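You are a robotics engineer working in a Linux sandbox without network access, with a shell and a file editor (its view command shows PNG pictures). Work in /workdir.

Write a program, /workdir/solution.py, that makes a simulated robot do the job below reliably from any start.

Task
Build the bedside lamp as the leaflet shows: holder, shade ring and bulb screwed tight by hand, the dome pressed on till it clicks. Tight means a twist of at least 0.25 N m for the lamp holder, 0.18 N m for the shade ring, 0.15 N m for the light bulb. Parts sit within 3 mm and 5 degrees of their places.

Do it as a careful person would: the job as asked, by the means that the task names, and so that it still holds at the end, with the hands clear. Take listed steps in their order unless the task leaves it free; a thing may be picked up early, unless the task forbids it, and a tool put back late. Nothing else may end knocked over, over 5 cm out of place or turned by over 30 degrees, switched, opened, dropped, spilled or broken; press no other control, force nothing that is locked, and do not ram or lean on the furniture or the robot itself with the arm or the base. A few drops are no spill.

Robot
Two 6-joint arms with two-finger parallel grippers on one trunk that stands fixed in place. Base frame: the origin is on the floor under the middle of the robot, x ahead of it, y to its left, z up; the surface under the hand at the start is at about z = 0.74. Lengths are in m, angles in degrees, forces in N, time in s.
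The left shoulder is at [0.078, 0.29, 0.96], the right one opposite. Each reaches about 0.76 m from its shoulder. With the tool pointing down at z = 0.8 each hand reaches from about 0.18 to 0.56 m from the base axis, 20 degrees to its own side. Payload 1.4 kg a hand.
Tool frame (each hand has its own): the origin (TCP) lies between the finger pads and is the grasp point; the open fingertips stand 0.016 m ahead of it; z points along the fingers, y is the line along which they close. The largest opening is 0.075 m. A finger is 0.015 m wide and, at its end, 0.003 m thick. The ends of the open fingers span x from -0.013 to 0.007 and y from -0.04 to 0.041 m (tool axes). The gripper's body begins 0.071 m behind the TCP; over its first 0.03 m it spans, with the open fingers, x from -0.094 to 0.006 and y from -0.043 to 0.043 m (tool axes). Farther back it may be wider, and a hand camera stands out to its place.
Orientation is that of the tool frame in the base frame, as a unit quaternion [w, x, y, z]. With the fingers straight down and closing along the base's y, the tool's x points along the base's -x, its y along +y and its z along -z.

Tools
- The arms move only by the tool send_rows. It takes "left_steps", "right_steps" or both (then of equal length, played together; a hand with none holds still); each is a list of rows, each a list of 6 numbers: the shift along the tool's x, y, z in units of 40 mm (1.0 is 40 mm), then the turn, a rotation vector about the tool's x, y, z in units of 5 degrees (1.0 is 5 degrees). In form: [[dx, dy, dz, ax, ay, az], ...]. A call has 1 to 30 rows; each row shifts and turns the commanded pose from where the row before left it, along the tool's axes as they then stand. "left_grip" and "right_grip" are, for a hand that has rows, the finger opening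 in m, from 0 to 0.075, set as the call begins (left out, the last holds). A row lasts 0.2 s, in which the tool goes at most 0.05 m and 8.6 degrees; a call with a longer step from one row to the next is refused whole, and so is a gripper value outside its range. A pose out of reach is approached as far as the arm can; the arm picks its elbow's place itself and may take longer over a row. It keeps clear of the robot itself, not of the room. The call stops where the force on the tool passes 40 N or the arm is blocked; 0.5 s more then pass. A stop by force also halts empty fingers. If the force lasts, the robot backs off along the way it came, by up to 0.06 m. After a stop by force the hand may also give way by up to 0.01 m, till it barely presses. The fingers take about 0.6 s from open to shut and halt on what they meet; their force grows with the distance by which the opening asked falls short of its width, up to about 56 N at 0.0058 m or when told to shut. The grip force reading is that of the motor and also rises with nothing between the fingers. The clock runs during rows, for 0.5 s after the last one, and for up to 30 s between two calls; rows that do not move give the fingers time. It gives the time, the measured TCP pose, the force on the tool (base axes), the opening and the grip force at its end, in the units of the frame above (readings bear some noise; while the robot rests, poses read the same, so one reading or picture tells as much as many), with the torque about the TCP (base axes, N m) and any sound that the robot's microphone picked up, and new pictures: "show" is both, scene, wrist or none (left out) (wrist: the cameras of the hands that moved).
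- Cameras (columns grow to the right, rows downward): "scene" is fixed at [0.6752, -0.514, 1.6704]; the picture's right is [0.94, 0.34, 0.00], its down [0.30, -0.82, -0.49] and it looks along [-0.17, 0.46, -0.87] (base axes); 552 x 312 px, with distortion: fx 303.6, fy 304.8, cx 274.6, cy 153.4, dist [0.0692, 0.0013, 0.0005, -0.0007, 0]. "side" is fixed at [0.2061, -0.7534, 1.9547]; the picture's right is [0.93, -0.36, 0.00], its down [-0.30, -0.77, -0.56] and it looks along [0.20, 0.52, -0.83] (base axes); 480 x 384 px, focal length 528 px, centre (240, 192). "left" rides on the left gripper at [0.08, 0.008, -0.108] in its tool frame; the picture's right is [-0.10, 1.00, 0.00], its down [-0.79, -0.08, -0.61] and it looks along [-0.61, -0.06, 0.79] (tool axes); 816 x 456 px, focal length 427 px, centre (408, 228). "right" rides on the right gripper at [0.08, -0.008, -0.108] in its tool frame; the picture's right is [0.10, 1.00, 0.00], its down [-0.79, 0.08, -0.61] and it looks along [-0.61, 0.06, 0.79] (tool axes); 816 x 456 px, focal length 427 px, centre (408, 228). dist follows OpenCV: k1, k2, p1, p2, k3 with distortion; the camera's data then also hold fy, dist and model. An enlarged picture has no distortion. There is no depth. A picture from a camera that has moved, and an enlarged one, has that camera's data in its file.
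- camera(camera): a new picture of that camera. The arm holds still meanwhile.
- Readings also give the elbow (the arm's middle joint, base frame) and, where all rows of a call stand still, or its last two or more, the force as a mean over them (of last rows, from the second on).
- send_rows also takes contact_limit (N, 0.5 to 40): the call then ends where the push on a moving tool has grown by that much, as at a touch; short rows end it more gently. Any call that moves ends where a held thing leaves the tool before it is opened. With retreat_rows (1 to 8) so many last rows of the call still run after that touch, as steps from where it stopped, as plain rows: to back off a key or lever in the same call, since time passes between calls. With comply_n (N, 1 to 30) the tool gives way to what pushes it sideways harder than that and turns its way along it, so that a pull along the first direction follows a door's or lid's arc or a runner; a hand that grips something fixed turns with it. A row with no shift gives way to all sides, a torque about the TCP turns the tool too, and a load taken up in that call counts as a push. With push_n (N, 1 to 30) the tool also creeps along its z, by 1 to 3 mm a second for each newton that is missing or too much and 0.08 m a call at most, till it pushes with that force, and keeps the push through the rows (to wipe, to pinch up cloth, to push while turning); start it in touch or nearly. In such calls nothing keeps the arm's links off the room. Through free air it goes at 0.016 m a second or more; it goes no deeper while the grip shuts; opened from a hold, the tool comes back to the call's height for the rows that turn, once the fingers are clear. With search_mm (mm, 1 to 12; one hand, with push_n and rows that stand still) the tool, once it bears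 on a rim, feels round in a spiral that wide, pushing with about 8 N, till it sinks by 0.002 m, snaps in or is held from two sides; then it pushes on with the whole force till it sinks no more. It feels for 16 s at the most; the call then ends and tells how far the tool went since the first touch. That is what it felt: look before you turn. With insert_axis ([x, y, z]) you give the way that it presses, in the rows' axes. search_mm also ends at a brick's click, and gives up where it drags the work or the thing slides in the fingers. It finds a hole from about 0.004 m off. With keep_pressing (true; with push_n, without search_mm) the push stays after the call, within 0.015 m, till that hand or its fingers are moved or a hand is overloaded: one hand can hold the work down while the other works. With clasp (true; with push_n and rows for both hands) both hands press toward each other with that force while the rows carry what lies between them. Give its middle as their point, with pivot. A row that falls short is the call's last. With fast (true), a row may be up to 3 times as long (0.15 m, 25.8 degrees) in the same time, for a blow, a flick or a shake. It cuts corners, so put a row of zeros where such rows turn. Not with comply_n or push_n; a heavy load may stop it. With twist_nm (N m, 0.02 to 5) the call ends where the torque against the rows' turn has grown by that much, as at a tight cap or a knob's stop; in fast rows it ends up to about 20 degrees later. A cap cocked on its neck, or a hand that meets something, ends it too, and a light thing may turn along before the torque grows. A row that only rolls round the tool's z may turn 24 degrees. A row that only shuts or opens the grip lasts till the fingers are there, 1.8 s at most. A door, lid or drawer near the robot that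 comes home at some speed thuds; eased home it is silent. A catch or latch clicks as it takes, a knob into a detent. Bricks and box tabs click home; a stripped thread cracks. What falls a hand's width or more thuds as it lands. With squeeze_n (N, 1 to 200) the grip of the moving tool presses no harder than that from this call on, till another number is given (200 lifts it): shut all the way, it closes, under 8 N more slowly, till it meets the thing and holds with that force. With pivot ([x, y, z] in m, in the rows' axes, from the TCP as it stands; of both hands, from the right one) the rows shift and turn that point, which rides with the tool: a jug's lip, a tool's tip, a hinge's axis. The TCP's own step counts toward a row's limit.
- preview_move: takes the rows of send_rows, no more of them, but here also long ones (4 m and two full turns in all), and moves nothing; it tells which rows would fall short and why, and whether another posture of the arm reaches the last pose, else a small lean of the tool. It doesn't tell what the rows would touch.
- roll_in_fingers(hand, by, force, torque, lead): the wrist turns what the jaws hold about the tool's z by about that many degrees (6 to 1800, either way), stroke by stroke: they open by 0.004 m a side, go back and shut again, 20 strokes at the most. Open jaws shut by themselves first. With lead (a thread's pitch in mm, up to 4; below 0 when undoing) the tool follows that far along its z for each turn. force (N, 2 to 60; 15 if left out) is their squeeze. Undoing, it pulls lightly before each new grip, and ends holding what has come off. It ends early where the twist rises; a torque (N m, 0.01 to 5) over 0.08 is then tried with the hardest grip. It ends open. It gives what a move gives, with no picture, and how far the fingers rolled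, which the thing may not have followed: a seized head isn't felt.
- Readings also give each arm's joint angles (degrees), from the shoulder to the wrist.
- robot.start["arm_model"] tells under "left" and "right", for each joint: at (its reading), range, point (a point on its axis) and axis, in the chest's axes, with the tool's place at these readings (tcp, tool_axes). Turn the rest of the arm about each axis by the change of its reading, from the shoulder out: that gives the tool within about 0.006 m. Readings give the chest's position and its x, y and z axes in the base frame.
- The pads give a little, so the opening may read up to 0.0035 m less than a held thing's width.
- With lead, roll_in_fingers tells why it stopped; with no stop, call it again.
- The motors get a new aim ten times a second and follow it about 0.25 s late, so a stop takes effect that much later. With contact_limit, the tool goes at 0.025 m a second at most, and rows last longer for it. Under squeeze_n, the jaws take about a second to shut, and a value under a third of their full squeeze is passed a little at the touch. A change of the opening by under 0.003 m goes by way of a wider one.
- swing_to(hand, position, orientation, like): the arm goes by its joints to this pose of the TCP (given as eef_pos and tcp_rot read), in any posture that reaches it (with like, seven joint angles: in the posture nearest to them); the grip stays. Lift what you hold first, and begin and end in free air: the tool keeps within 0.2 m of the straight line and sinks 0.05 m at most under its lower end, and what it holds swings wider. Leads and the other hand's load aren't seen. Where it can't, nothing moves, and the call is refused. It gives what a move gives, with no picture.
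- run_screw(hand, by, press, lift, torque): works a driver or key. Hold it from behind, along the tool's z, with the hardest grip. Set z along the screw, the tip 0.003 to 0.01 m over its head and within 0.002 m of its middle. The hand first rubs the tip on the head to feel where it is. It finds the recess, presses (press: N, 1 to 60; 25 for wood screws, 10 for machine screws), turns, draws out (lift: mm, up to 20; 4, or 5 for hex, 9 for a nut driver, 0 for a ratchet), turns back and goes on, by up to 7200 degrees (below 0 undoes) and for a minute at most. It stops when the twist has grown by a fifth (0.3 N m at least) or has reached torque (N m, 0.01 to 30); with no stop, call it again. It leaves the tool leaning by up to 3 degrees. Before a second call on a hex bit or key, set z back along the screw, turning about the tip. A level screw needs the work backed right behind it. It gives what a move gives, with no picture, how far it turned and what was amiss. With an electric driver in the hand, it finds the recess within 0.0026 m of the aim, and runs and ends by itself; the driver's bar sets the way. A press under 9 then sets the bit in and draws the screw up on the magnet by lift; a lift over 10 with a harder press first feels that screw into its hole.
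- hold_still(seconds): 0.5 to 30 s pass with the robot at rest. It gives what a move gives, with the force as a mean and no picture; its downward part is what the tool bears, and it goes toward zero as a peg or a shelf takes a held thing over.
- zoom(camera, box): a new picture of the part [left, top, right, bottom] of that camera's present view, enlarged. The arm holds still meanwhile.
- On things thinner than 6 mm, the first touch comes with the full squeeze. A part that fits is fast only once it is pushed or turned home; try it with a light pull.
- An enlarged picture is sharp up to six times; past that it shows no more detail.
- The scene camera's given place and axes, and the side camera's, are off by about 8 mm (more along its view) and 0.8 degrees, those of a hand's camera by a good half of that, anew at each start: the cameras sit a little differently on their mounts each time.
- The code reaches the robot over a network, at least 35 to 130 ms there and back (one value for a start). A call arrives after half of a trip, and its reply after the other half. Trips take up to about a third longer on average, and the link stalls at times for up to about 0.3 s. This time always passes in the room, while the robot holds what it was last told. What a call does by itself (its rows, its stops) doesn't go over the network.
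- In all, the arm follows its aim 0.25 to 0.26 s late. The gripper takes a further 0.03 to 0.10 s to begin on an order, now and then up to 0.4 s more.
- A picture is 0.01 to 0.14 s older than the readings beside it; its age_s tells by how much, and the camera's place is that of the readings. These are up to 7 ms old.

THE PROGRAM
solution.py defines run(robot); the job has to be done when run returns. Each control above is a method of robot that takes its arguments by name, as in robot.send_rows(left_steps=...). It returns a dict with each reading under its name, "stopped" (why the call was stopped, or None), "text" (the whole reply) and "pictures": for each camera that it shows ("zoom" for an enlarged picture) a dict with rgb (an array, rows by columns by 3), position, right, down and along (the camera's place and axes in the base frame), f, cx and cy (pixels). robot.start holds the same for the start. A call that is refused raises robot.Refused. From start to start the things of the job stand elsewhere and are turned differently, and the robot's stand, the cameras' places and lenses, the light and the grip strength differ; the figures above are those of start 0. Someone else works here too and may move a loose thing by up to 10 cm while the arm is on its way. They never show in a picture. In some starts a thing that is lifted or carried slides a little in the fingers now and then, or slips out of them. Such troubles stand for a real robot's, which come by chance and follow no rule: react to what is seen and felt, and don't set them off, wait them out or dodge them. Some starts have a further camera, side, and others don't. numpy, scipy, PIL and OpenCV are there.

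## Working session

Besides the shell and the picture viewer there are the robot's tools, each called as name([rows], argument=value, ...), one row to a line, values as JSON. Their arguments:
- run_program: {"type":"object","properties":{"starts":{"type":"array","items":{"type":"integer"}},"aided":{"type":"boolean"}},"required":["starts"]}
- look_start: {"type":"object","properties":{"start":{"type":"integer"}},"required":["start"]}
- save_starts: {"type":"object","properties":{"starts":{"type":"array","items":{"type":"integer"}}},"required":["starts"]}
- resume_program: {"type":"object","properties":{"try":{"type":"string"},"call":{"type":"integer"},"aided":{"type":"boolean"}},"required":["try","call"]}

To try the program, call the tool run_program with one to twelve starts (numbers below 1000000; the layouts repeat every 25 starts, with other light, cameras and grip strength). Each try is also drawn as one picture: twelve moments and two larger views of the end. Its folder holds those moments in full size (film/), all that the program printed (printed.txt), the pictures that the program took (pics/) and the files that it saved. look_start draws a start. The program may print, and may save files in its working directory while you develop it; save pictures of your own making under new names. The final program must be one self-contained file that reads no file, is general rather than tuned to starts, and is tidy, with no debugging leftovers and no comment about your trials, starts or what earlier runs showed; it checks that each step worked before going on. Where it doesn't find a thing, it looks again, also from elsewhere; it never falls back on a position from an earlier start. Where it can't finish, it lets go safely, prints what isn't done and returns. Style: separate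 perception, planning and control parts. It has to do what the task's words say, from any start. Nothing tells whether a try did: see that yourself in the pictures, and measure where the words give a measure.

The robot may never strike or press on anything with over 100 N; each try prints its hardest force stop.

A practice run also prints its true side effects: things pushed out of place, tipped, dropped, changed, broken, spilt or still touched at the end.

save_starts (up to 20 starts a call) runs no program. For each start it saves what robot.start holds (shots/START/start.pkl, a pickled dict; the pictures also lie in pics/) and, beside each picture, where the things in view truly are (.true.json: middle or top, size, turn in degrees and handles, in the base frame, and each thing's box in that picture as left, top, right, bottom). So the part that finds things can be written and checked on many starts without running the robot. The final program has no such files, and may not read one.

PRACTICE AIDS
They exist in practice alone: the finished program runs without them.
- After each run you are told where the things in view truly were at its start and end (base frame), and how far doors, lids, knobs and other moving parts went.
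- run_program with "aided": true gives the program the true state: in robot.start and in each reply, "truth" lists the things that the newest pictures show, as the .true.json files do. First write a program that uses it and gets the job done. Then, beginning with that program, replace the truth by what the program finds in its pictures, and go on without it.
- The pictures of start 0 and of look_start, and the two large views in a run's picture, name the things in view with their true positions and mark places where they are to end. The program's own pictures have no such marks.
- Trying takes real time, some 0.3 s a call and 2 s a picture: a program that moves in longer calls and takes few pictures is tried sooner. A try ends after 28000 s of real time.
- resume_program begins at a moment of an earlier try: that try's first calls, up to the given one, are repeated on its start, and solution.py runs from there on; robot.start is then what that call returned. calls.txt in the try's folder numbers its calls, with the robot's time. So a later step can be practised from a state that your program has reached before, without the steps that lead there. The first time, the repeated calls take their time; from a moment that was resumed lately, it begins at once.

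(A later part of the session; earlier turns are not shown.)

```bash
cd /workdir; cat src/c_plan.py
```

```text
# ======================================================================================
# Planning
# ======================================================================================

class Grasp:
    """The tool's pose in a thing's own frame; any turn of it about the thing's axis does as well."""

    def __init__(self, position, rotation, width, cost=0.0):
        self.position, self.rotation, self.width, self.cost = position, rotation, width, cost

    @staticmethod
    def of(held, width):
        """The grasp that a thing is in, from where it lies in the tool's frame."""
        forward = unit(np.cross([0, 1, 0], held.axis))
        rotation = np.array([forward, np.cross(held.axis, forward), held.axis])
        return Grasp(-rotation @ held.position, rotation, width)

    @property
    def opening(self):
        return min(self.width + 22 * MM, OPEN)

    def held(self, thing):
        return thing.moved(np.zeros(3), UP).within(self.position, self.rotation)

    def poses(self, thing, spins):
        spin = thing.axes @ turn(np.multiply.outer(spins, UP))
        return thing.position + spin @ self.position, spin @ self.rotation


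def retreat(rotation):
    """The direction in which a hand with these axes leaves a grasp."""
    return unit(UP - 0.7 * rotation[:, 2])


def tipped(rig, position, rotation, angle):
    """A tool's axes, tipped away from the arm's base; that unbends the wrist."""
    return turn(np.cross(UP, unit((rig.base - position) * [1, 1, 0])) * angle) @ rotation


def standoff(rig, position, rotation, distance=0.05):
    """The pose from which a hand comes into a grasp, and to which it leaves."""
    poses = [(position + retreat(rotation) * distance, tipped(rig, position, rotation, tip * DEG)) for tip in (0, 4, 8, 12, -4, 16, -8, 20)]
    return max(poses, key=lambda pose: min(rig.solve(*pose)[1], 3 * DEG))


# Where the fingers pinch each part: the height on it and its width there, and the spot of the pads (tool x and z), in mm.
PINCHES = {"foot": (69, 9.6, -4, 2), "cover": (29, 26, -1, 9), "collar": (8, 30, 0, 11), "sleeve": (28, 23.6, -2, 6),
           "bead": (12.5, 40, -1, 8), "spacer": (8, 44, 0, 11), "holder": (35, 37, -3, 5), "ring": (10, 50, -1, 9),
           "bulb": (53.7, 45, -3, 3), "dome": (70, 14.7, 0, 10)}
# A hand that leans far, to reach far, pinches so much nearer and higher (mm); that keeps its camera off the table.
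FAR_SHIFTS = {"foot": (0, 13), "collar": (1.5, 4), "sleeve": (2, 4), "bead": (3, 7), "spacer": (2, 4)}
BULB_CAP = (13.5, 27, 0, 11)
STRETCHED = 23 * DEG


def grasps_for(name, pitches):
    """Grasps of a part, leaning by each of the pitches (degrees, the best first)."""
    grasps = []
    for rank, pitch in enumerate(pitches):
        if name == "shade":
            for sign in (1, -1):
                rotation = turn([-sign * 22 * DEG, 0, 0]) @ tool_axes(0.0, pitch * DEG)
                grasps.append(Grasp(np.array([0, sign * 65.2, 30.5]) * MM - rotation @ [0, 0, 6 * MM], rotation, 2.5 * MM, 0.6 * rank))
        else:
            nearer, higher = np.array(FAR_SHIFTS.get(name, (0, 0))) * MM * np.clip((pitch - 46) / 6, 0, 1) * (pitch < 70)
            rotation = tool_axes(0.0, pitch * DEG)
            for height, width, x, z in np.array([PINCHES[name]] + [BULB_CAP] * (name == "bulb" and abs(pitch) > 70)) * MM:
                grasps.append(Grasp([-nearer, 0, height + higher] - rotation @ [x, 0, z], rotation, width, 0.6 * rank))
    return grasps


ROBOT_STAND = np.vstack([grid([0.18], np.arange(-0.42, 0.43, 0.015), [0.8, 0.82, 0.84, 0.865]),
                         grid([0.04, 0.08, 0.12, 0.15], np.arange(-0.42, 0.43, 0.02), [0.865]),
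                         grid([-0.01], [-0.03, 0.03], np.arange(0.88, 1.4, 0.03))])


PARKED = np.array([-50, -5, 110, 50, 90, 0]) * DEG


def out_of_sight(rig, eye):
    """Postures beside the table, those first that hide least of it from an eye."""
    postures = [np.array([swing, *folded, 90, 0]) * DEG for swing in (-50, -75, -100) for folded in ((-5, 110, 50), (25, 75, 45))]
    places = grid(np.arange(0.26, 0.74, 0.03), np.arange(-0.6, 0.61, 0.03), [TABLE])
    return sorted(postures, key=lambda joints: Limb(rig.frames(joints)).hides(places, eye).sum() + 8 * length(joints - PARKED))


def survey_postures(rig, middle):
    """Joint readings from which the hand camera looks over the table in different ways."""
    outward = 1 if rig.side == "left" else -1
    for aside, reach, height, swing, tip in ((0.2, 0.22, 0.97, 0, 0), (0.05, 0.28, 0.95, -25, -10), (0, 0.3, 0.96, 35, -20),
                                             (-0.1, 0.3, 0.97, 0, 15), (0, 0.33, 0.94, 10, -30), (0.1, 0.25, 0.97, -10, -5)):
        target = middle + [0, outward * aside, 0]
        way = bearing(target - rig.base)
        position = (rig.base + heading(way) * reach) * [1, 1, 0] + UP * height
        pitch = np.arctan2(length((target - position)[:2]) + 0.08, height + 0.1 - TABLE) + (tip - 28) * DEG
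        joints, room = rig.solve(position, tool_axes(way + outward * swing * DEG, max(pitch, 0)))
        if room > 0:
            yield joints


class Ground:
    """The stretch of table between the places where things have stood.

    Beyond it the table may end, or something else may stand: on the far side a wall that leans outward is assumed.
    """

    RING = np.array([heading(angle) for angle in np.arange(0, 360, 30) * DEG])

    def __init__(self):
        self.corners = self.wall = np.zeros((0, 3))

    @staticmethod
    def hull(points):
        return points[ConvexHull(points[:, :2]).vertices] * [1, 1, 0]

    @property
    def middle(self):
        return (self.corners.min(0) + self.corners.max(0)) / 2 + UP * TABLE

    def extend(self, things, bases):
        self.corners = self.hull(np.vstack([self.corners] + [thing.middle + self.RING * thing.shape.radius for thing in things]))
        rim, wall = self.hull(np.vstack([self.corners] + [base + self.RING * 0.3 for base in bases])), []
        for a, b in zip(rim, np.roll(rim, -1, 0)):
            outward = unit(np.cross(b - a, UP))
            for height in np.arange(0.02, 0.29, 0.025) if outward[0] > 0.2 else ():
                wall.append(np.linspace(a, b, int(length(b - a) / 0.025) + 2) + outward * (0.03 + 0.7 * height) + UP * (TABLE + height))
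        self.wall = np.vstack(wall)

    def depth(self, places):
        """How far inside each place lies."""
        borders = ConvexHull(self.corners[:, :2]).equations
        return -(places[:, :2] @ borders[:, :2].T + borders[:, 2]).max(1)


class Space:
    """The room that one arm has among the things, the robot's stand and the other arm."""

    def __init__(self, rig, things, fixed, other_frames):
        self.rig = rig
        tcp, tool, points, _ = other_frames
        other_hand = grid(np.linspace(-0.095, 0.1, 7), [-0.065, 0, 0.065], [-0.17, -0.13, -0.1, -0.07])
        other_hand = np.vstack([other_hand[(other_hand[:, 0] < 0.01) | (other_hand[:, 1] == 0)], grid([-0.02, 0.008], [-0.045, 0, 0.045], [-0.03, 0.016])])
        self.points = np.vstack([thing.cloud for thing in things] + [ROBOT_STAND, fixed, other_hand @ tool.T + tcp])
        self.high_points = cKDTree(self.points[self.points[:, 2] > TABLE + 0.045])
        self.other_balls = arm_balls(points)

    def clearance(self, joints, opening, held=None, table=True):
        """The least gap round the arm, its hand and what it holds, for each row of joint readings; 40 mm at the most."""
        gaps = []
        fingers = np.vstack([(block.corners + [0, opening / 2, 0]) * [1, sign, 1] for block in FINGER for sign in (1, -1)])
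        corners = np.vstack([fingers, PALM.corners, CAMERA.corners] + ([] if held is None else [held.cloud]))
        for tcp, tool, points, _ in zip(*self.rig.frames(np.atleast_2d(joints))):
            balls = arm_balls(points)
            own = np.vstack([self.points, balls[:3] + unit(tcp - balls[:3]) * 0.045]) - tcp
            own = own[length(own) < 0.22] @ tool
            gap = [0.04, length(balls[:, None] - self.other_balls).min() - 0.125, self.high_points.query(balls[7:])[0].min() - 0.047]
            near = [block.distance(own) for block in (PALM, WRIST, CAMERA)] + [block.distance(from_pad(own, opening)) for block in FINGER]
            near += [block.distance((self.other_balls - tcp) @ tool) - 0.08 for block in (PALM, WRIST, CAMERA)]
            if held is not None:
                near.append(held.shape.distance((own - held.position) @ held.axes))
            near.append(tcp[2] + (corners if table else CAMERA.corners) @ tool[2] - TABLE)
            gaps.append(min(min(gap), np.concatenate(near).min()))
        return np.array(gaps)

    def leg_is_free(self, a, b, opening, held, ends, margin):
        """Whether a straight joint-space leg keeps a margin; next to the route's ends less is asked."""
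        tcp, tool = self.rig.frames(np.linspace(a, b, 5))[:2]
        sweep = length(np.diff(tcp, axis=0)).sum() + 0.1 * length(turn_vector(tool[0].T @ tool[-1]))
        joints = np.linspace(a, b, int(sweep / (0.8 * margin)) + 2)
        tcp = self.rig.frames(joints)[0]
        needed = np.min([np.full(len(tcp), margin)] + [gap - 2 * MM + 8 * margin * length(tcp - end) for end, gap in ends], 0)
        order = np.argsort(np.arange(len(joints)) % 4, kind="stable")
        return all(self.clearance(joints[k], opening, held)[0] >= needed[k] for k in order)

    def waypoints(self, start, goal):
        """Postures above and behind the way, and folded ones."""
        nodes = [np.array([angle, *folded]) for angle in np.linspace(start[0], goal[0], 3)
                 for folded in np.array([[-5, 110, 50, 90, 0], [0, 85, 50, 90, 0]]) * DEG]
        for joints in (start, goal, (start + goal) / 2):
            tcp, tool = self.rig.frames(joints)[:2]
            back = unit((self.rig.base - tcp) * [1, 1, 0])
            for up, inward, tip in ((0.05, 0, 0), (0.1, 0, 0), (0.05, 0.08, 0), (0.12, 0.1, 0), (0.1, 0.03, 20), (0.17, 0.05, 25), (0.25, 0.1, 40)):
                via, room = self.rig.solve(tcp + UP * up + back * inward, tipped(self.rig, tcp, tool, tip * DEG), joints)
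                if room > 3 * DEG and via[2] > STRETCHED:
                    nodes.append(via)
        return nodes

    def route(self, start, goal, opening, held=None):
        """Joint readings to pass through on a free way from start to goal."""
        ends = [(self.rig.frames(q)[0], min(self.clearance(q, opening, held)[0], 0.018)) for q in (start, goal)]
        for margin in (0.018, 0.012, 0.007):
            free = partial(self.leg_is_free, opening=opening, held=held, ends=ends, margin=margin)
            way = cheapest_way([start, goal] + self.waypoints(start, goal), free) or explored_way(start, goal, free, self.rig.chain.limits)
            if way:
                return np.array(way)
        raise Trouble("the %s arm has no free way" % self.rig.side)

    def choose(self, grasp, stops, spins=None):
        """The best turn of a grasp about the thing's axis, for the thing at each of the stops in turn.

        Gives (merit, spin, joint readings at the stops), or None.
        """
        if spins is None:
            spins = bearing(stops[0].position - self.rig.base) + np.arange(0, 360, 12) * DEG
        tips = FINGER[0].corners[[0, 1, 6]] + [0, grasp.opening / 2, 0]
        for stop in stops:
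            positions, rotations = grasp.poses(stop, spins)
            spins = spins[positions[:, 2] + (rotations[:, 2] @ np.vstack([tips, tips * [1, -1, 1]]).T).min(1) > TABLE - 2.5 * MM]
        if not len(spins):
            return None
        solved = [self.rig.solve(*grasp.poses(stop, spins)) for stop in stops]
        joints, room = np.stack([s[0] for s in solved], 1), np.min([s[1] for s in solved], 0)
        room = np.minimum(room, (joints[..., 2].min(1) - STRETCHED) / 2)
        merit = np.minimum(room / (12 * DEG), 1) * 3 - length(joints[:, 0, 4:] - [90 * DEG, 0]) - grasp.cost
        best = None
        for k in sorted(np.flatnonzero(room > 2 * DEG), key=lambda k: -merit[k]):
            if best and merit[k] + 4 < best[0]:
                break
            gap = self.clearance(joints[k], grasp.opening, table=False).min()
            score = merit[k] + 4 * min(gap / 0.015, 1)
            if gap > 3 * MM and (best is None or score > best[0]):
                best = score, spins[k], joints[k]
        return best

    def sweep(self, grasp, stops):
        """The longest clockwise turn of a grasp about a thing's axis that is free at all stops, as spins 6 degrees apart."""
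        spins = -np.arange(0, 360, 6) * DEG
        free = np.ones(len(spins), bool)
        for stop in stops:
            joints, room = self.rig.solve(*grasp.poses(stop, spins))
            free &= (room > 5 * DEG) & (joints[:, 2] > STRETCHED + 12 * DEG)
            free[free] = self.clearance(joints[free], grasp.opening) > 6 * MM
        first = np.argmin(free)
        run = max(np.split(np.arange(len(free)), np.flatnonzero(~np.roll(free, -first))), key=len)
        return spins[first] - run[1:] * 6 * DEG

    def lookout(self, target, elevation, doubt, blinds, joints_now):
        """Joint readings from which the hand camera sees a point well, looking across the direction of doubt; or None."""
        around, distance, rise = grid(np.arange(-72, 73, 12) * DEG, [0.24, 0.28, 0.33, 0.39, 0.45], np.array([0, 8, 18]) * DEG).T
        around = around + bearing(self.rig.base - target)
        eyes = target + distance[:, None] * apply(turn(np.multiply.outer(around, UP)) @ turn(np.multiply.outer(elevation + rise, [0, -1, 0])), [1, 0, 0])
        rotations = tool_axes(around + np.pi, 58 * DEG - elevation - rise)
        joints, room = self.rig.solve(eyes - rotations @ self.rig.eye, rotations)
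        merit = 3 * np.sin(around - bearing(doubt)) ** 2 - 5 * distance - 2 * rise - 0.3 * length(joints - joints_now)
        for k in sorted(np.flatnonzero((room > 3 * DEG) & (joints[:, 2] > STRETCHED + 8 * DEG)), key=lambda k: -merit[k]):
            if not any(blind.hides(target[None], eyes[k])[0] for blind in blinds) and self.clearance(joints[k], OPEN)[0] > 0.03:
                return joints[k]
        return None


def deepest(held, radius):
    """How far a rod may rise through a held part, from its underside, before it nears the hand's body."""
    heights = np.arange(0, 0.15, MM)
    rod = held.at(heights[:, None])
    return heights[np.cumprod(np.min([block.distance(rod) for block in (PALM, WRIST, CAMERA)], 0) > radius + 6 * MM) > 0][-1]


def cheapest_way(nodes, free):
    """The postures on the cheapest way of free legs from the first node to the second, or None."""
    cost = length((np.array(nodes)[:, None] - nodes) * [1, 1, 1, 0.6, 0.4, 0.3]) + 0.1
    checked = set()
    while True:
        total, before = dijkstra(cost, indices=0, return_predecessors=True)
        if np.isinf(total[1]):
            return None
        way = [1]
        while way[0]:
            way.insert(0, before[way[0]])
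        for a, b in zip(way, way[1:]):
            if (a, b) not in checked and not free(nodes[a], nodes[b]):
                cost[a, b] = np.inf
                break
            checked.add((a, b))
        else:
            return [nodes[k] for k in way[1:]]


def explored_way(start, goal, free, limits):
    """Grows trees of free legs from both ends, at random, till they meet. Gives the postures on the way, or None."""
    dice, trees = np.random.default_rng(0), [[[start]], [[goal]]]
    for attempt in range(240):
        own, other = trees[attempt % 2], trees[1 - attempt % 2]
        branch = own[dice.integers(len(own))]
        node = branch[-1] + dice.normal([0, -4, 0, 2, 0, 0], [10, 10, 12, 12, 8, 12]) * dice.uniform(0.4, 1.5) * DEG
        node = np.clip(node, limits[0] + 4 * DEG + np.eye(6)[2] * STRETCHED, limits[1] - 4 * DEG)
        if free(branch[-1], node):
            own.append(branch + [node])
            nearest = min(other, key=lambda branch: length(branch[-1] - node))
            if free(node, nearest[-1]):
                return cheapest_way([start, goal] + own[-1][1:] + nearest[1:], free)
    return None


def gaps_at(places, radius, things):
    """The gap round a disc on the table at each place."""
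    return np.min([length((places - thing.middle)[:, :2]) - length((thing.cloud - thing.middle)[:, :2]).max() for thing in things], 0) - radius


def free_places(shape, things, ground, base):
    """Places where an arm may set a part down, those first that are roomy and handy."""
    places, radius = grid(np.arange(0.27, 0.72, 0.025), np.arange(-0.55, 0.56, 0.025), [0.0]), max(shape.radius, shape.height / 2)
    gaps, reach = gaps_at(places, radius, things), length((places - base)[:, :2])
    free = (gaps > 0.015) & (ground.depth(places) > min(radius + 0.015, 0.06)) & (reach < 0.63)
    return places[free][np.argsort((np.abs(reach - 0.37) + 6 * np.maximum(0.045 - gaps, 0))[free])]


def awkwardness(places, bases):
    """How far each place is from being within both arms' reach, and handy for one of them."""
    distances = np.sort(length((places[:, None] - bases)[..., :2]))
    return (np.maximum(distances - [0.45, 0.52], 0) + np.maximum(0.35 - distances, 0)).sum(1)


def dragging_way(foot, things, ground, bases):
    """Places through which the foot can be dragged, between the things, to a handier site; none if that gains little."""
    steps = np.arange(-45, 46) * 0.01
    places = foot.position + grid(steps, steps, [0.0])
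    start, gaps = len(places) // 2, gaps_at(places, SHAPES["cover"].radius, things)
    free = (gaps > min(0.012, gaps[start] - 2 * MM)) & (ground.depth(places) > 0.05) & (places[:, 0] > 0.3) & (places[:, 0] < foot.position[0] + 0.06)
    free = np.union1d(np.flatnonzero(free), start)
    places, gaps, start = places[free], gaps[free], np.searchsorted(free, start)
    a, b = cKDTree(places).query_pairs(0.023, output_type="ndarray").T
    toll = 1 + (np.maximum(0.04 - gaps, 0) / 0.012) ** 2
    graph = coo_matrix((length(places[a] - places[b]) * (toll[a] + toll[b]) / 2, (a, b)), (len(places),) * 2)
    effort, before = dijkstra(graph, directed=False, indices=start, return_predecessors=True)
    cost = awkwardness(places, bases) + np.maximum(0.025 - gaps, 0) + 0.04 * effort
    way = [cost.argmin()]
    if cost[way[0]] > cost[start] - 0.02:
        return places[:0]
    while way[0] != start:
        way.insert(0, before[way[0]])
    return places[way]
```

```bash
cd /workdir; for s in 15 16; do echo "=== $s"; awk '/^REACH ring/{p=1} p{print} /^TROUBLE ring/{if(p) exit}' runs/042_start$s/log.txt | cut -c1-250; done
```

```text
=== 15
REACH ring right cost 0.6 q [-16.6  10.7 143.    0.6  62.8 -37. ] t 1017.6
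  refit ring [ 1.4  1.1 -0.9] 0.91 216
  refit ring [ 0.4 -0.7 -0.2] 0.9 189
  at [1.6 0.2 1.5] t 1027.2 F [-1.5, -0.6, 3.5] M [0.12, 0.01, 0.01] gap 0.0721 
  up [-1.7 -2.3 34.7] strain [ 0.1  0.5  0.5 -0.7 -0.4  0.5] t 1033.2 F [0.1, -0.4, -2.0] M [-0.03, -0.09, 0.02] gap 0.0503 
  inhand [ 0.1 -0.1 -0.2] [-0.2  0.1  0.2] sup 0.88 174 gap 50.3
MATE ring [ 43.2  47.5  53.3  48.9  69.8 -23.7]
  inhand [ 0.1 -0.  -0.1] [ 0.  0. -0.] sup 0.91 175 gap 50.3
    view own [-1.6 -1.5 15.8] sup 0.91 175 0.62 399 tilt [0.6 1.1] => [-1.5 -1.  15.7] +- [0.3 1.6 0.6] true [-2.  -1.  15.4]
    view obs [-2.3 -1.1 15.5] sup 0.84 90 0.6 596 tilt [0.7 0.9] => [-1.7 -1.2 15.6] +- [0.2 0.2 0.2] true [-2.  -1.  15.4]
  settled 1.09 t 1052.1 F [2.6, 0.9, -1.3] M [0.01, 0.03, -0.04] gap 0.0503 
  inhand [ 0. -0. -0.] [ 0.  0. -0.] sup 0.96 177 gap 50.3
    view own [-0.   0.8  8.8] sup 0.96 177 0.62 341 tilt [-0.3 -0.5] => [-0.1  0.8  8.5] +- [0.2 0.4 0.2] true [-1.   1.   8.4]
    view obs [-0.6  0.8  9.1] sup 0.84 82 0.67 603 tilt [-0.4 -1. ] => [-0.1  0.6  8.6] +- [0.2 0.2 0.2] true [-1.   1.   8.4]
  sunk [ 0.6  0.5 -0.7] t 1060.7 F [-5.0, -5.9, 1.0] M [-0.06, -0.06, -0.04] gap 0.0503 
  inhand [ 0.   0.  -0.1] [ 0.  0. -0.] sup 0.93 176 gap 50.3
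    view own [-0.1  0.4 -1.7] sup 0.93 176 0.7 213 tilt [0.3 0.2] => [ 0.1  0.3 -1.3] +- [0.2 0.3 0.2] true [-1.   0.  -1.6]
    view obs [-0.1  0.2 -1.7] sup 0.89 82 0.7 547 tilt [ 0.2 -0.1] => [ 0.1  0.3 -1.4] +- [0.2 0.2 0.2] true [-1.   0.  -1.6]
  down [ 0.7  1.2 16.7] t 1063.8 F [3.3, 0.9, 6.3] M [-0.07, 0.1, 0.03] gap 0.0503  ring [431. 124. 914.] tilt 1 yaw -70.0
  drop -1.0
  CREEP right [ 0.  -0.1  0.   0.2 -0.2  0.   0.2]
  stroke 72 z 157.6 -1 0 0 4 0 [ 3.  -1.3 16.9] t 1075.0 ring [433. 122. 914.] tilt 1 yaw -136.0
  CREEP right [-0.2  0.   0.   0.1  0.  -0.1 -0.2]
REACH ring left cost 0.0 q [ 33.9  29.8  69.8  81.1 118.5 100. ] t 1097.3
  refit ring [ 3.7 -4.  -1.1] 0.41 167
TROUBLE ring the ring is not where it was t 1097.3 1091.2 ['build:2152', 'perform:2120', 'screw:2054', 'regrasp:2027', 'reach_for:1771', 'refit:1702']
=== 16
REACH ring right cost 0.6 q [ 11.4  23.8 127.4  -8.9  91.3   0.7] t 1210.7
  refit ring [ 0.   0.1 -0.2] 0.93 216
  refit ring [ 0.4 -0.1  0.1] 0.97 172
  at [1.  0.8 1.2] t 1222.1 F [-2.9, -0.6, 2.9] M [0.16, -0.05, 0.07] gap 0.0718 
  up [-4.6 -0.7 34.9] strain [ 0.   0.1 -0.1  0.3  0.7 -0. ] t 1228.1 F [-0.2, -0.5, -1.9] M [0.03, -0.04, 0.0] gap 0.0502 
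  inhand [ 0.4 -0.1 -0.6] [-0.1  0.1  0.1] sup 0.88 172 gap 50.2
MATE ring [ 39.5  45.4  56.2  52.1  61.2 -42.2]
  inhand [ 0.  -0.   0.1] [ 0.   0.2 -0. ] sup 0.95 174 gap 50.2
    view own [ 1.1 -4.4 22.3] sup 0.95 174 0.71 421 tilt [0.3 1.1] => [ 1.1 -4.2 22.2] +- [0.2 1.6 0.6] true [ 1.  -4.  21.4]
    view obs [ 0.6 -3.8 22.9] sup 0.81 83 0.73 604 tilt [0.4 0.7] => [ 1.2 -4.1 22.3] +- [0.2 0.3 0.2] true [ 1.  -4.  22.4]
  settled 0.97 t 1243.1 F [6.2, 4.0, 1.0] M [-0.09, 0.01, 0.0] gap 0.0502 
  inhand [ 0.1 -0.1 -0.2] [ 0.  0. -0.] sup 0.94 175 gap 50.2
    view own [-0.7  0.8  5.4] sup 0.94 175 0.72 340 tilt [ 0.1 -0. ] => [-0.6  0.3  5.4] +- [0.2 0.5 0.3] true [-1.   1.   5.4]
    view obs [-0.7  0.8  5.2] sup 0.86 83 0.72 576 tilt [ 0.2 -0.5] => [-0.6  0.7  5.3] +- [0.2 0.2 0.2] true [-1.   1.   5.4]
  sunk [-0.4  1.7 -1. ] t 1252.6 F [-2.7, -2.4, 2.4] M [-0.11, -0.01, -0.02] gap 0.0502 
  inhand [-0.1  0.1  0.1] [-0.  0.  0.] sup 0.97 175 gap 50.2
    view own [-0.8  1.9 -1.7] sup 0.97 175 0.73 215 tilt [0.7 0.3] => [-0.7  1.7 -1.4] +- [0.2 0.3 0.2] true [-1.   2.  -2.6]
    view obs [-0.5  1.5 -2. ] sup 0.89 83 0.73 555 tilt [ 0.9 -0.2] => [-0.8  1.7 -1.5] +- [0.2 0.2 0.2] true [-1.   2.  -2.6]
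  down [-1.5  2.4 16.1] t 1255.5 F [2.6, 2.5, 7.6] M [-0.13, 0.13, -0.01] gap 0.0502  ring [433.  91. 914.] tilt 0 yaw -2.0
  drop -1.0
  CREEP right [ 0.  -0.1  0.   0.3 -0.4  0.   0. ]
  stroke 102 z 157.9 1 2 -1 2 1 4 [ 3.1 -1.3 16.2] t 1268.8 ring [436.  89. 913.] tilt 1 yaw -97.0
REACH ring left cost 0.0 q [ 37.2  35.4  61.8  82.5 122.1  89.7] t 1290.7
  refit ring [ 2.5 -6.6 -0.4] 0.35 181
TROUBLE ring the ring is not where it was t 1290.7 1284.4 ['build:2152', 'perform:2120', 'screw:2054', 'regrasp:2027', 'reach_for:1771', 'refit:1702']
```

```bash
cd /workdir; sed -n 1,230p src/a_head.py
```

```text
"""Builds the bedside lamp with two arms.

The file has four parts: geometry, perception, planning and control, followed by the job itself.
Lengths are in metres and angles in radians unless a name or a comment says otherwise.
"""
from functools import partial

import cv2
import numpy as np
from scipy.sparse import coo_matrix
from scipy.sparse.csgraph import dijkstra
from scipy.spatial import ConvexHull, cKDTree
from scipy.spatial.transform import Rotation

MM = 0.001
DEG = np.pi / 180
TABLE = 0.74
UP = np.array([0.0, 0.0, 1.0])
SIDES = ("left", "right")


class Trouble(Exception):
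    """A step did not work out."""


# ======================================================================================
# Geometry
# ======================================================================================

def turn(vector):
    """Rotation matrix (or matrices) of a rotation vector."""
    vector = np.asarray(vector, float)
    return Rotation.from_rotvec(vector.reshape(-1, 3)).as_matrix().reshape(vector.shape[:-1] + (3, 3))


def turn_vector(matrix):
    """Rotation vector(s) of a rotation matrix."""
    return Rotation.from_matrix(matrix.reshape(-1, 3, 3)).as_rotvec().reshape(matrix.shape[:-2] + (3,))


def unit(vector):
    return vector / np.maximum(np.linalg.norm(vector, axis=-1, keepdims=True), 1e-12)


def length(vector):
    return np.linalg.norm(vector, axis=-1)


def apply(matrix, vector):
    return (matrix @ np.asarray(vector)[..., None])[..., 0]


def inverse(matrix):
    return np.swapaxes(matrix, -1, -2)


def turn_onto(source, target):
    """The shortest rotation that takes one direction onto another."""
    axis = np.cross(source, target)
    return turn(unit(axis) * np.arctan2(length(axis), source @ target))


def angle_between(first, second):
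    return np.arccos(np.clip(unit(first) @ unit(second), -1, 1))


def wrap(angle):
    return (angle + np.pi) % (2 * np.pi) - np.pi


def heading(angle):
    return np.array([np.cos(angle), np.sin(angle), 0.0])


def bearing(vector):
    return np.arctan2(vector[..., 1], vector[..., 0])


def grid(xs, ys, zs):
    return np.stack(np.meshgrid(xs, ys, zs), -1).reshape(-1, 3)


def tool_axes(yaw, pitch=0.0):
    """Tool pointing down, then pitched away from its camera's side, then yawed."""
    return turn(np.multiply.outer(yaw, UP)) @ turn(np.multiply.outer(pitch, [0, -1, 0])) @ np.diag([-1.0, 1, -1])


class Chain:
    """Kinematics of one arm. Every method takes one posture or an array of them."""

    JOINTS = [0, 1, 3, 4, 5, 6]

    def __init__(self, model, chest_position, chest_axes):
        chest = np.array(chest_axes, float)
        self.points = np.array(model["point"])[self.JOINTS] @ chest + chest_position
        self.axes = unit(np.array(model["axis"])[self.JOINTS] @ chest)
        self.rest = np.array(model["at"])[self.JOINTS] * DEG
        self.limits = np.array(model["range"])[self.JOINTS].T * DEG
        self.tcp = np.array(model["tcp"]) @ chest + chest_position
        self.tool = turn(turn_vector((np.array(model["tool_axes"]) @ chest).T))
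        self.cross = np.cross(np.eye(3), self.axes[:, None])

    def frames(self, joints):
        """The tool's position and axes, and each joint's point and axis."""
        angle = (joints - self.rest)[..., None, None]
        own = np.eye(3) + np.sin(angle) * self.cross + (1 - np.cos(angle)) * (self.cross @ self.cross)
        shape = joints.shape[:-1]
        rotation, point = np.broadcast_to(np.eye(3), shape + (3, 3)), np.broadcast_to(self.points[0], shape + (3,))
        points, axes = [], []
        for k, link in enumerate(np.diff(np.vstack([self.points, self.tcp]), axis=0)):
            points.append(point)
            axes.append(rotation @ self.axes[k])
            rotation = rotation @ own[..., k, :, :]
            point = point + rotation @ link
        return point, rotation @ self.tool, np.stack(points, -2), np.stack(axes, -2)

    def pose(self, joints):
        return self.frames(joints)[:2]

    def mismatch(self, joints, position, rotation):
        """The step from the tool's pose to the given one, and the arm's Jacobian."""
        tcp, tool, points, axes = self.frames(joints)
        step = np.concatenate([position - tcp, turn_vector(rotation @ inverse(tool))], -1)
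        return step, inverse(np.concatenate([np.cross(axes, tcp[..., None, :] - points), axes], -1))

    def solve(self, position, rotation, seed=None):
        """Joint angles for a pose, elbow up, and whether they reach it."""
        if seed is None:
            seed = np.broadcast_to(np.array([0, 30, 80, 45, 90, 0]) * DEG, np.shape(position)[:-1] + (6,)).copy()
            way, handed = bearing(position - self.points[0]), np.sign(self.axes[0, 2])
            seed[..., 0] = handed * way
            seed[..., 5] = handed * wrap(way - bearing(np.cross(rotation[..., 1], UP)))
        joints = np.broadcast_to(seed, np.shape(position)[:-1] + (6,))
        for _ in range(30):
            step, jacobian = self.mismatch(joints, position, rotation)
            if np.abs(step).max() < 2e-5:
                break
            change = np.linalg.solve(inverse(jacobian) @ jacobian + 1e-5 * np.eye(6), inverse(jacobian) @ step[..., None])[..., 0]
            change *= np.minimum(1, 0.4 / np.maximum(np.abs(change).max(-1, keepdims=True), 1e-12))
            joints = np.clip(joints + change, self.limits[0] - 8 * DEG, self.limits[1] + 8 * DEG)
        return joints, np.abs(step).max(-1) < 2e-4

    def measured(self, reply, side):
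        """Joint angles of a reply, sharpened with its finer reading of the tool's position."""
        joints = np.array(reply[side + "_joint angles"])[self.JOINTS] * DEG
        w, x, y, z = reply[side + "_tcp_rot"]
        step, jacobian = self.mismatch(joints, np.array(reply[side + "_eef_pos"]), Rotation.from_quat([x, y, z, w]).as_matrix())
        weighted = jacobian.T / np.repeat([0.1 * MM, 0.05 * DEG], 3) ** 2
        return joints + np.linalg.solve(weighted @ jacobian + np.eye(6) / (0.03 * DEG) ** 2, weighted @ step)


def arc(r, z, wide, high, first, last):
    angles = np.linspace(first, last, 14) * DEG
    return list(zip(r + wide * np.cos(angles), z + high * np.sin(angles)))


class Shape:
    """A solid of revolution, given by its section as (radius, height) corners in millimetres."""

    GRAIN = 0.25 * MM

    def __init__(self, corners, colour):
        section = np.array(corners, float) * MM
        self.colour = colour
        self.radius, self.height = section.max(0)
        sides = np.roll(section, -1, 0) - section
        normals = unit(sides[:, ::-1] * [1, -1])
        before = np.roll(normals, 1, 0)
        sharp = (normals * before).sum(1) < np.cos(25 * DEG)
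        first = np.where(sharp[:, None], normals, unit(normals + before))
        last = np.where(np.roll(sharp, -1)[:, None], normals, np.roll(first, -1, 0))
        skin = []
        for k in np.flatnonzero(section[:, 0] + np.roll(section[:, 0], -1) > 0):
            t = np.linspace(0, 1, int(40 * length(sides[k]) / max(self.radius, self.height)) + 2)[:, None]
            skin.append(np.hstack([section[k] + t * sides[k], first[k] + t * (last[k] - first[k])]))
        self.skin = np.vstack(skin)
        self.creases = section[sharp & (section[:, 0] > MM)]
        filled = np.zeros((int(self.height / self.GRAIN) + 9, int(self.radius / self.GRAIN) + 9), np.uint8)
        cv2.fillPoly(filled, [np.round((section / self.GRAIN + [0, 4]) * 16).astype(np.int32)], 1, shift=4)
        self.solid = cv2.erode(filled, np.ones((3, 3), np.uint8)) > 0
        self.cloud = self._spread(self.skin[:, :2], 6 * MM)
        self.section = section

    @staticmethod
    def _spread(section, spacing):
        """Points over the surface, about a spacing apart."""
        kept = [section[0]]
        for point in section:
            if length(point - kept[-1]) > 0.8 * spacing:
                kept.append(point)
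        rings = []
        for r, z in kept:
            angles = np.linspace(0, 2 * np.pi, int(np.clip(2 * np.pi * r / spacing, 6, 28)), endpoint=False) + z * 300
            rings.append(np.stack([r * np.cos(angles), r * np.sin(angles), np.full_like(angles, z)], 1))
        return np.vstack(rings)

    def hides(self, points, eye):
        """Which points the solid hides from the eye (all in the solid's own frame)."""
        rays = unit(eye - points)
        middle = UP * self.height / 2 - points
        nearest = (middle * rays).sum(1)
        half = np.sqrt(np.maximum(self.radius ** 2 + self.height ** 2 / 4 - (middle ** 2).sum(1) + nearest ** 2, 0))
        near = (half > 0) & (nearest + half > 0)
        start = np.maximum(nearest - half, 0.4 * MM)[near, None]
        steps = start + np.maximum((nearest + half)[near, None] - start, 0) * np.linspace(0, 1, 70) ** 1.5
        along = points[near, None] + steps[..., None] * rays[near, None]
        row = np.clip(along[..., 2] / self.GRAIN + 4.5, 0, self.solid.shape[0] - 1).astype(int)
        column = np.clip(np.hypot(along[..., 0], along[..., 1]) / self.GRAIN + 0.5, 0, self.solid.shape[1] - 1).astype(int)
        hidden = np.zeros(len(points), bool)
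        hidden[near] = self.solid[row, column].any(1)
        return hidden

    def edges(self, eye, count=72):
        """Visible points of the contour and the creases, with their normals across the sight line."""
        facing = bearing(eye)
        angles = facing + (np.arange(count) + 0.5) * 2 * np.pi / count
        r, z, nr, nz = self.skin.T
        level, sweep = nr * r + nz * (z - eye[2]), nr * np.hypot(eye[0], eye[1])
        grazing = level[:, None] - sweep[:, None] * np.cos(angles - facing)
        i, j = np.nonzero(grazing[:-1] * grazing[1:] < 0)
        share = (grazing[i, j] / (grazing[i, j] - grazing[i + 1, j]))[:, None]
        flank = np.abs(level) < np.abs(sweep)
        aside = np.arccos(level[flank] / sweep[flank])
        skin = np.vstack([self.skin[i] * (1 - share) + self.skin[i + 1] * share, self.skin[flank], self.skin[flank]])
        around = np.concatenate([angles[j], facing + aside, facing - aside])
        outward = np.stack([np.cos(around), np.sin(around), 0 * around], 1)
        points, normals = [outward * skin[:, :1] + UP * skin[:, 1:2]], [outward * skin[:, 2:3] + UP * skin[:, 3:]]
        outward = np.stack([np.cos(angles), np.sin(angles), 0 * angles], 1)
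        for r, z in self.creases:
            points.append(outward * r + UP * z)
```

```bash
cd /workdir; sed -n 230,390p src/a_head.py
```

```text
            points.append(outward * r + UP * z)
            normals.append(np.cross(np.cross(UP, outward), points[-1] - eye))
        points, normals = np.vstack(points), np.vstack(normals)
        seen = ~self.hides(points, eye)
        return points[seen], normals[seen]

    def distance(self, points):
        """Distance from the cylinder that encloses the solid."""
        return np.maximum(length(points[..., :2]) - self.radius, np.abs(points[..., 2] - self.height / 2) - self.height / 2)


SHAPES = {
    "foot": Shape([(0, 0), (57.5, 0), (57.5, 15), (56, 16.5), (4.75, 16.5), (4.75, 140.5), (3.3, 142), (0, 142)], "grey"),
    "cover": Shape([(60, 0), (62.3, 0), (62.3, 16), (59.3, 19), (16, 20), (13, 23), (13, 34), (5.3, 34), (5.3, 17), (60, 17)], "dark"),
    "collar": Shape([(5.4, 0), (13, 0), (15, 2), (15, 9), (13, 11.1), (5.4, 11.1)], "brass"),
    "sleeve": Shape([(5.4, 0), (11.8, 0), (11.8, 39.7), (11.3, 40), (5.4, 40)], "wood"),
    "bead": Shape([(5.4, 0)] + arc(8, 12, 11.8, 12, -90, 90) + [(5.4, 24)], "green"),
    "spacer": Shape([(5.4, 0), (21, 0), (22, 1), (22, 9), (21, 10.1), (5.4, 10.1)], "dark"),
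    "holder": Shape([(0, 0), (23, 0), (23, 15.1), (18.3, 15.1), (18.5, 41.2), (17, 43.6), (14.8, 43.6), (14.8, 17), (0, 17)], "dark"),
    "shade": Shape([(19.4, 0), (52, 0), (55.2, 3.1), (70, 40), (66.9, 40), (51.9, 3), (19.4, 3)], "cream"),
    "ring": Shape([(19.1, 0), (24.6, 0), (24.6, 16), (19.1, 16)], "pale"),
    "bulb": Shape([(0, 0), (6, 0), (12.8, 6.2), (12.9, 20.5), (13.5, 21.5), (14.2, 27), (15.5, 32.2), (17.8, 38)] + arc(0, 53.7, 22.5, 22.5, -27, 90), "pale"),
    "dome": Shape([(0, 0), (62.3, 0), (66, 7)] + arc(0, 7, 70, 52.2, 0, 80) + [(11.8, 60.1), (7.8, 62.1), (7.8, 75), (6.8, 76), (0, 76)], "pale"),
    "stand": Shape([(0, 0), (26.9, 0), (26.9, 23.2), (13.6, 23.2), (13.6, 5), (0, 5)], "wood"),
}


class Thing:
    """A shape at a place: the middle of its underside, and its axis."""

    def __init__(self, name, position, axis=UP):
        self.name, self.shape = name, SHAPES[name]
        self.position, self.axis = np.array(position, float), np.array(axis, float)

    @property
    def axes(self):
        return turn_onto(UP, self.axis)

    @property
    def middle(self):
        return self.at(self.shape.height / 2)

    @property
    def cloud(self):
        return self.shape.cloud @ self.axes.T + self.position

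    def at(self, height):
        return self.position + self.axis * height

    def moved(self, position, axis=None):
        return Thing(self.name, position, self.axis if axis is None else axis)

    def shifted(self, shift):
        return self.moved(self.position + shift)

    def carried(self, position, rotation):
        """This thing, given in a tool's frame, as it lies in the room."""
        return self.moved(position + rotation @ self.position, rotation @ self.axis)

    def within(self, position, rotation):
        """This thing as it lies in a tool's frame."""
        return self.moved((self.position - position) @ rotation, self.axis @ rotation)

    def hides(self, points, eye):
        axes = self.axes
        return self.shape.hides((points - self.position) @ axes, (eye - self.position) @ axes)


# Parts that can lie on their side, with the tilt at which they do (degrees), and those that are the same either way up.
LYING = {"collar": 90, "sleeve": 90, "bead": 90, "spacer": 90, "holder": 99, "ring": 90, "bulb": 78.5}
REVERSIBLE = ("collar", "sleeve", "bead", "spacer", "ring")


def on_table(name, axis=UP):
    """A thing that rests on the table with that axis, its middle over the origin."""
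    shape = SHAPES[name]
    lowest = (shape.section @ [-length(axis[:2]), axis[2]]).min()
    return Thing(name, UP * (TABLE - lowest) - axis * [1, 1, 0] * shape.height / 2, axis)


def lying_poses(name):
    yaws = np.arange(0, 180 if name in REVERSIBLE else 360, 15) * DEG if name in LYING else ()
    return [on_table(name, heading(yaw) * np.sin(LYING[name] * DEG) + UP * np.cos(LYING[name] * DEG)) for yaw in yaws]


class Block:
    """A convex piece of the gripper, in the tool's frame."""

    def __init__(self, corners):
        self.corners = np.array(corners, float) * MM
        planes = ConvexHull(self.corners).equations
        self.planes = planes[np.unique(planes.round(5), axis=0, return_index=True)[1]]

    @staticmethod
    def box(xs, ys, zs):
        return Block([(x, y, z) for x in xs for y in ys for z in zs])

    def distance(self, points):
        return (points @ self.planes[:, :3].T + self.planes[:, 3]).max(-1)

    def hides(self, points, eye, grow):
        start = self.planes[:, :3] @ eye + self.planes[:, 3] - grow
        rate = (points - eye) @ self.planes[:, :3].T
        crossing = -start / np.where(np.abs(rate) < 1e-12, 1e-12, rate)
        return np.maximum(np.where(rate < 0, crossing, 0).max(1), 0) < np.minimum(np.where(rate >= 0, crossing, 1).min(1), 1)


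# A finger's y is counted outward from its pad.
FINGER = [Block([(6, 0, 16), (-5.5, 0, 16), (6, 2.8, 16), (-5.5, 2.8, 16), (6, 0, -11), (6, 7.5, -11), (-28, 0, -11), (-28, 5, -11)]),
          Block([(6, 0, -11), (6, 7.5, -11), (-28, 0, -11), (-28, 5, -11), (7, 0, -71), (7, 28, -71), (7, 26, -56), (-90, 0, -71), (-90, 10, -71)])]
PALM = Block.box((-94, 7), (-46, 46), (-105, -71))
RACKS = Block.box((-94, 9), (-70, 70), (-105, -58))
WRIST = Block.box((-84, -4), (-40, 40), (-180, -105))
CAMERA = Block([(x, y, z) for x, z in ((0, -103), (98, -94), (112, -113), (78, -140), (0, -132)) for y in (-27, 27)])
FINGER_OUTLINE = np.array([(6.18, 25.88, -55.72), (5.92, 7.53, -11.09), (5.79, 2.69, 16.49), (5.71, 0, 15.49), (4.41, 0, 16.12),
                           (-5.16, 0, 16.02), (-17.02, 0, 3.01), (-25.95, 0, -10.23), (-41.46, 0, -33.17)]) * MM
OPEN = 75 * MM


def from_pad(points, opening):
    """Tool-frame points as the nearer finger has them."""
    return np.stack([points[..., 0], np.abs(points[..., 1]) - opening / 2, points[..., 2]], -1)


class Gripper:
    """A hand at a pose, as something that stands in a camera's way."""

    def __init__(self, pose, opening, grow, blocks=(RACKS, WRIST, CAMERA)):
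        self.pose, self.opening, self.grow, self.blocks = pose, opening, grow, blocks

    def hides(self, points, eye):
        tcp, tool = self.pose
        points, eye, pad = (points - tcp) @ tool, (eye - tcp) @ tool, np.array([0, self.opening / 2, 0])
        return np.any([block.hides(points, eye, self.grow) for block in self.blocks] +
                      [block.hides(points * flip - pad, eye * flip - pad, self.grow)
                       for block in FINGER for flip in ([1, 1, 1], [1, -1, 1])], 0)


def arm_balls(points):
    """Middles of balls, 45 mm in radius, that cover an arm from its base to its wrist, given its joints' points."""
    share = np.linspace(0, 1, 6)[:, None]
    links = [points[..., k, None, :] * (1 - share) + points[..., k + 1, None, :] * share for k in (1, 2, 3)]
    return np.concatenate([points[..., :1, :]] + links + [points[..., 5:, :]], -2)


class Limb:
    """An arm, as something that stands in a camera's way."""

    def __init__(self, frames):
        tcp, tool, points, _ = frames
        self.balls = np.vstack([arm_balls(points), tcp + np.array([(-0.04, 0, -0.12), (-0.04, 0, -0.07), (0, 0, -0.02)]) @ tool.T])

    def hides(self, points, eye):
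        rays, balls = points - eye, self.balls - eye
        along = np.clip(unit(rays) @ balls.T, 0, length(rays)[:, None])
        return (length(balls) ** 2 - along ** 2 < 0.045 ** 2).any(1)
```

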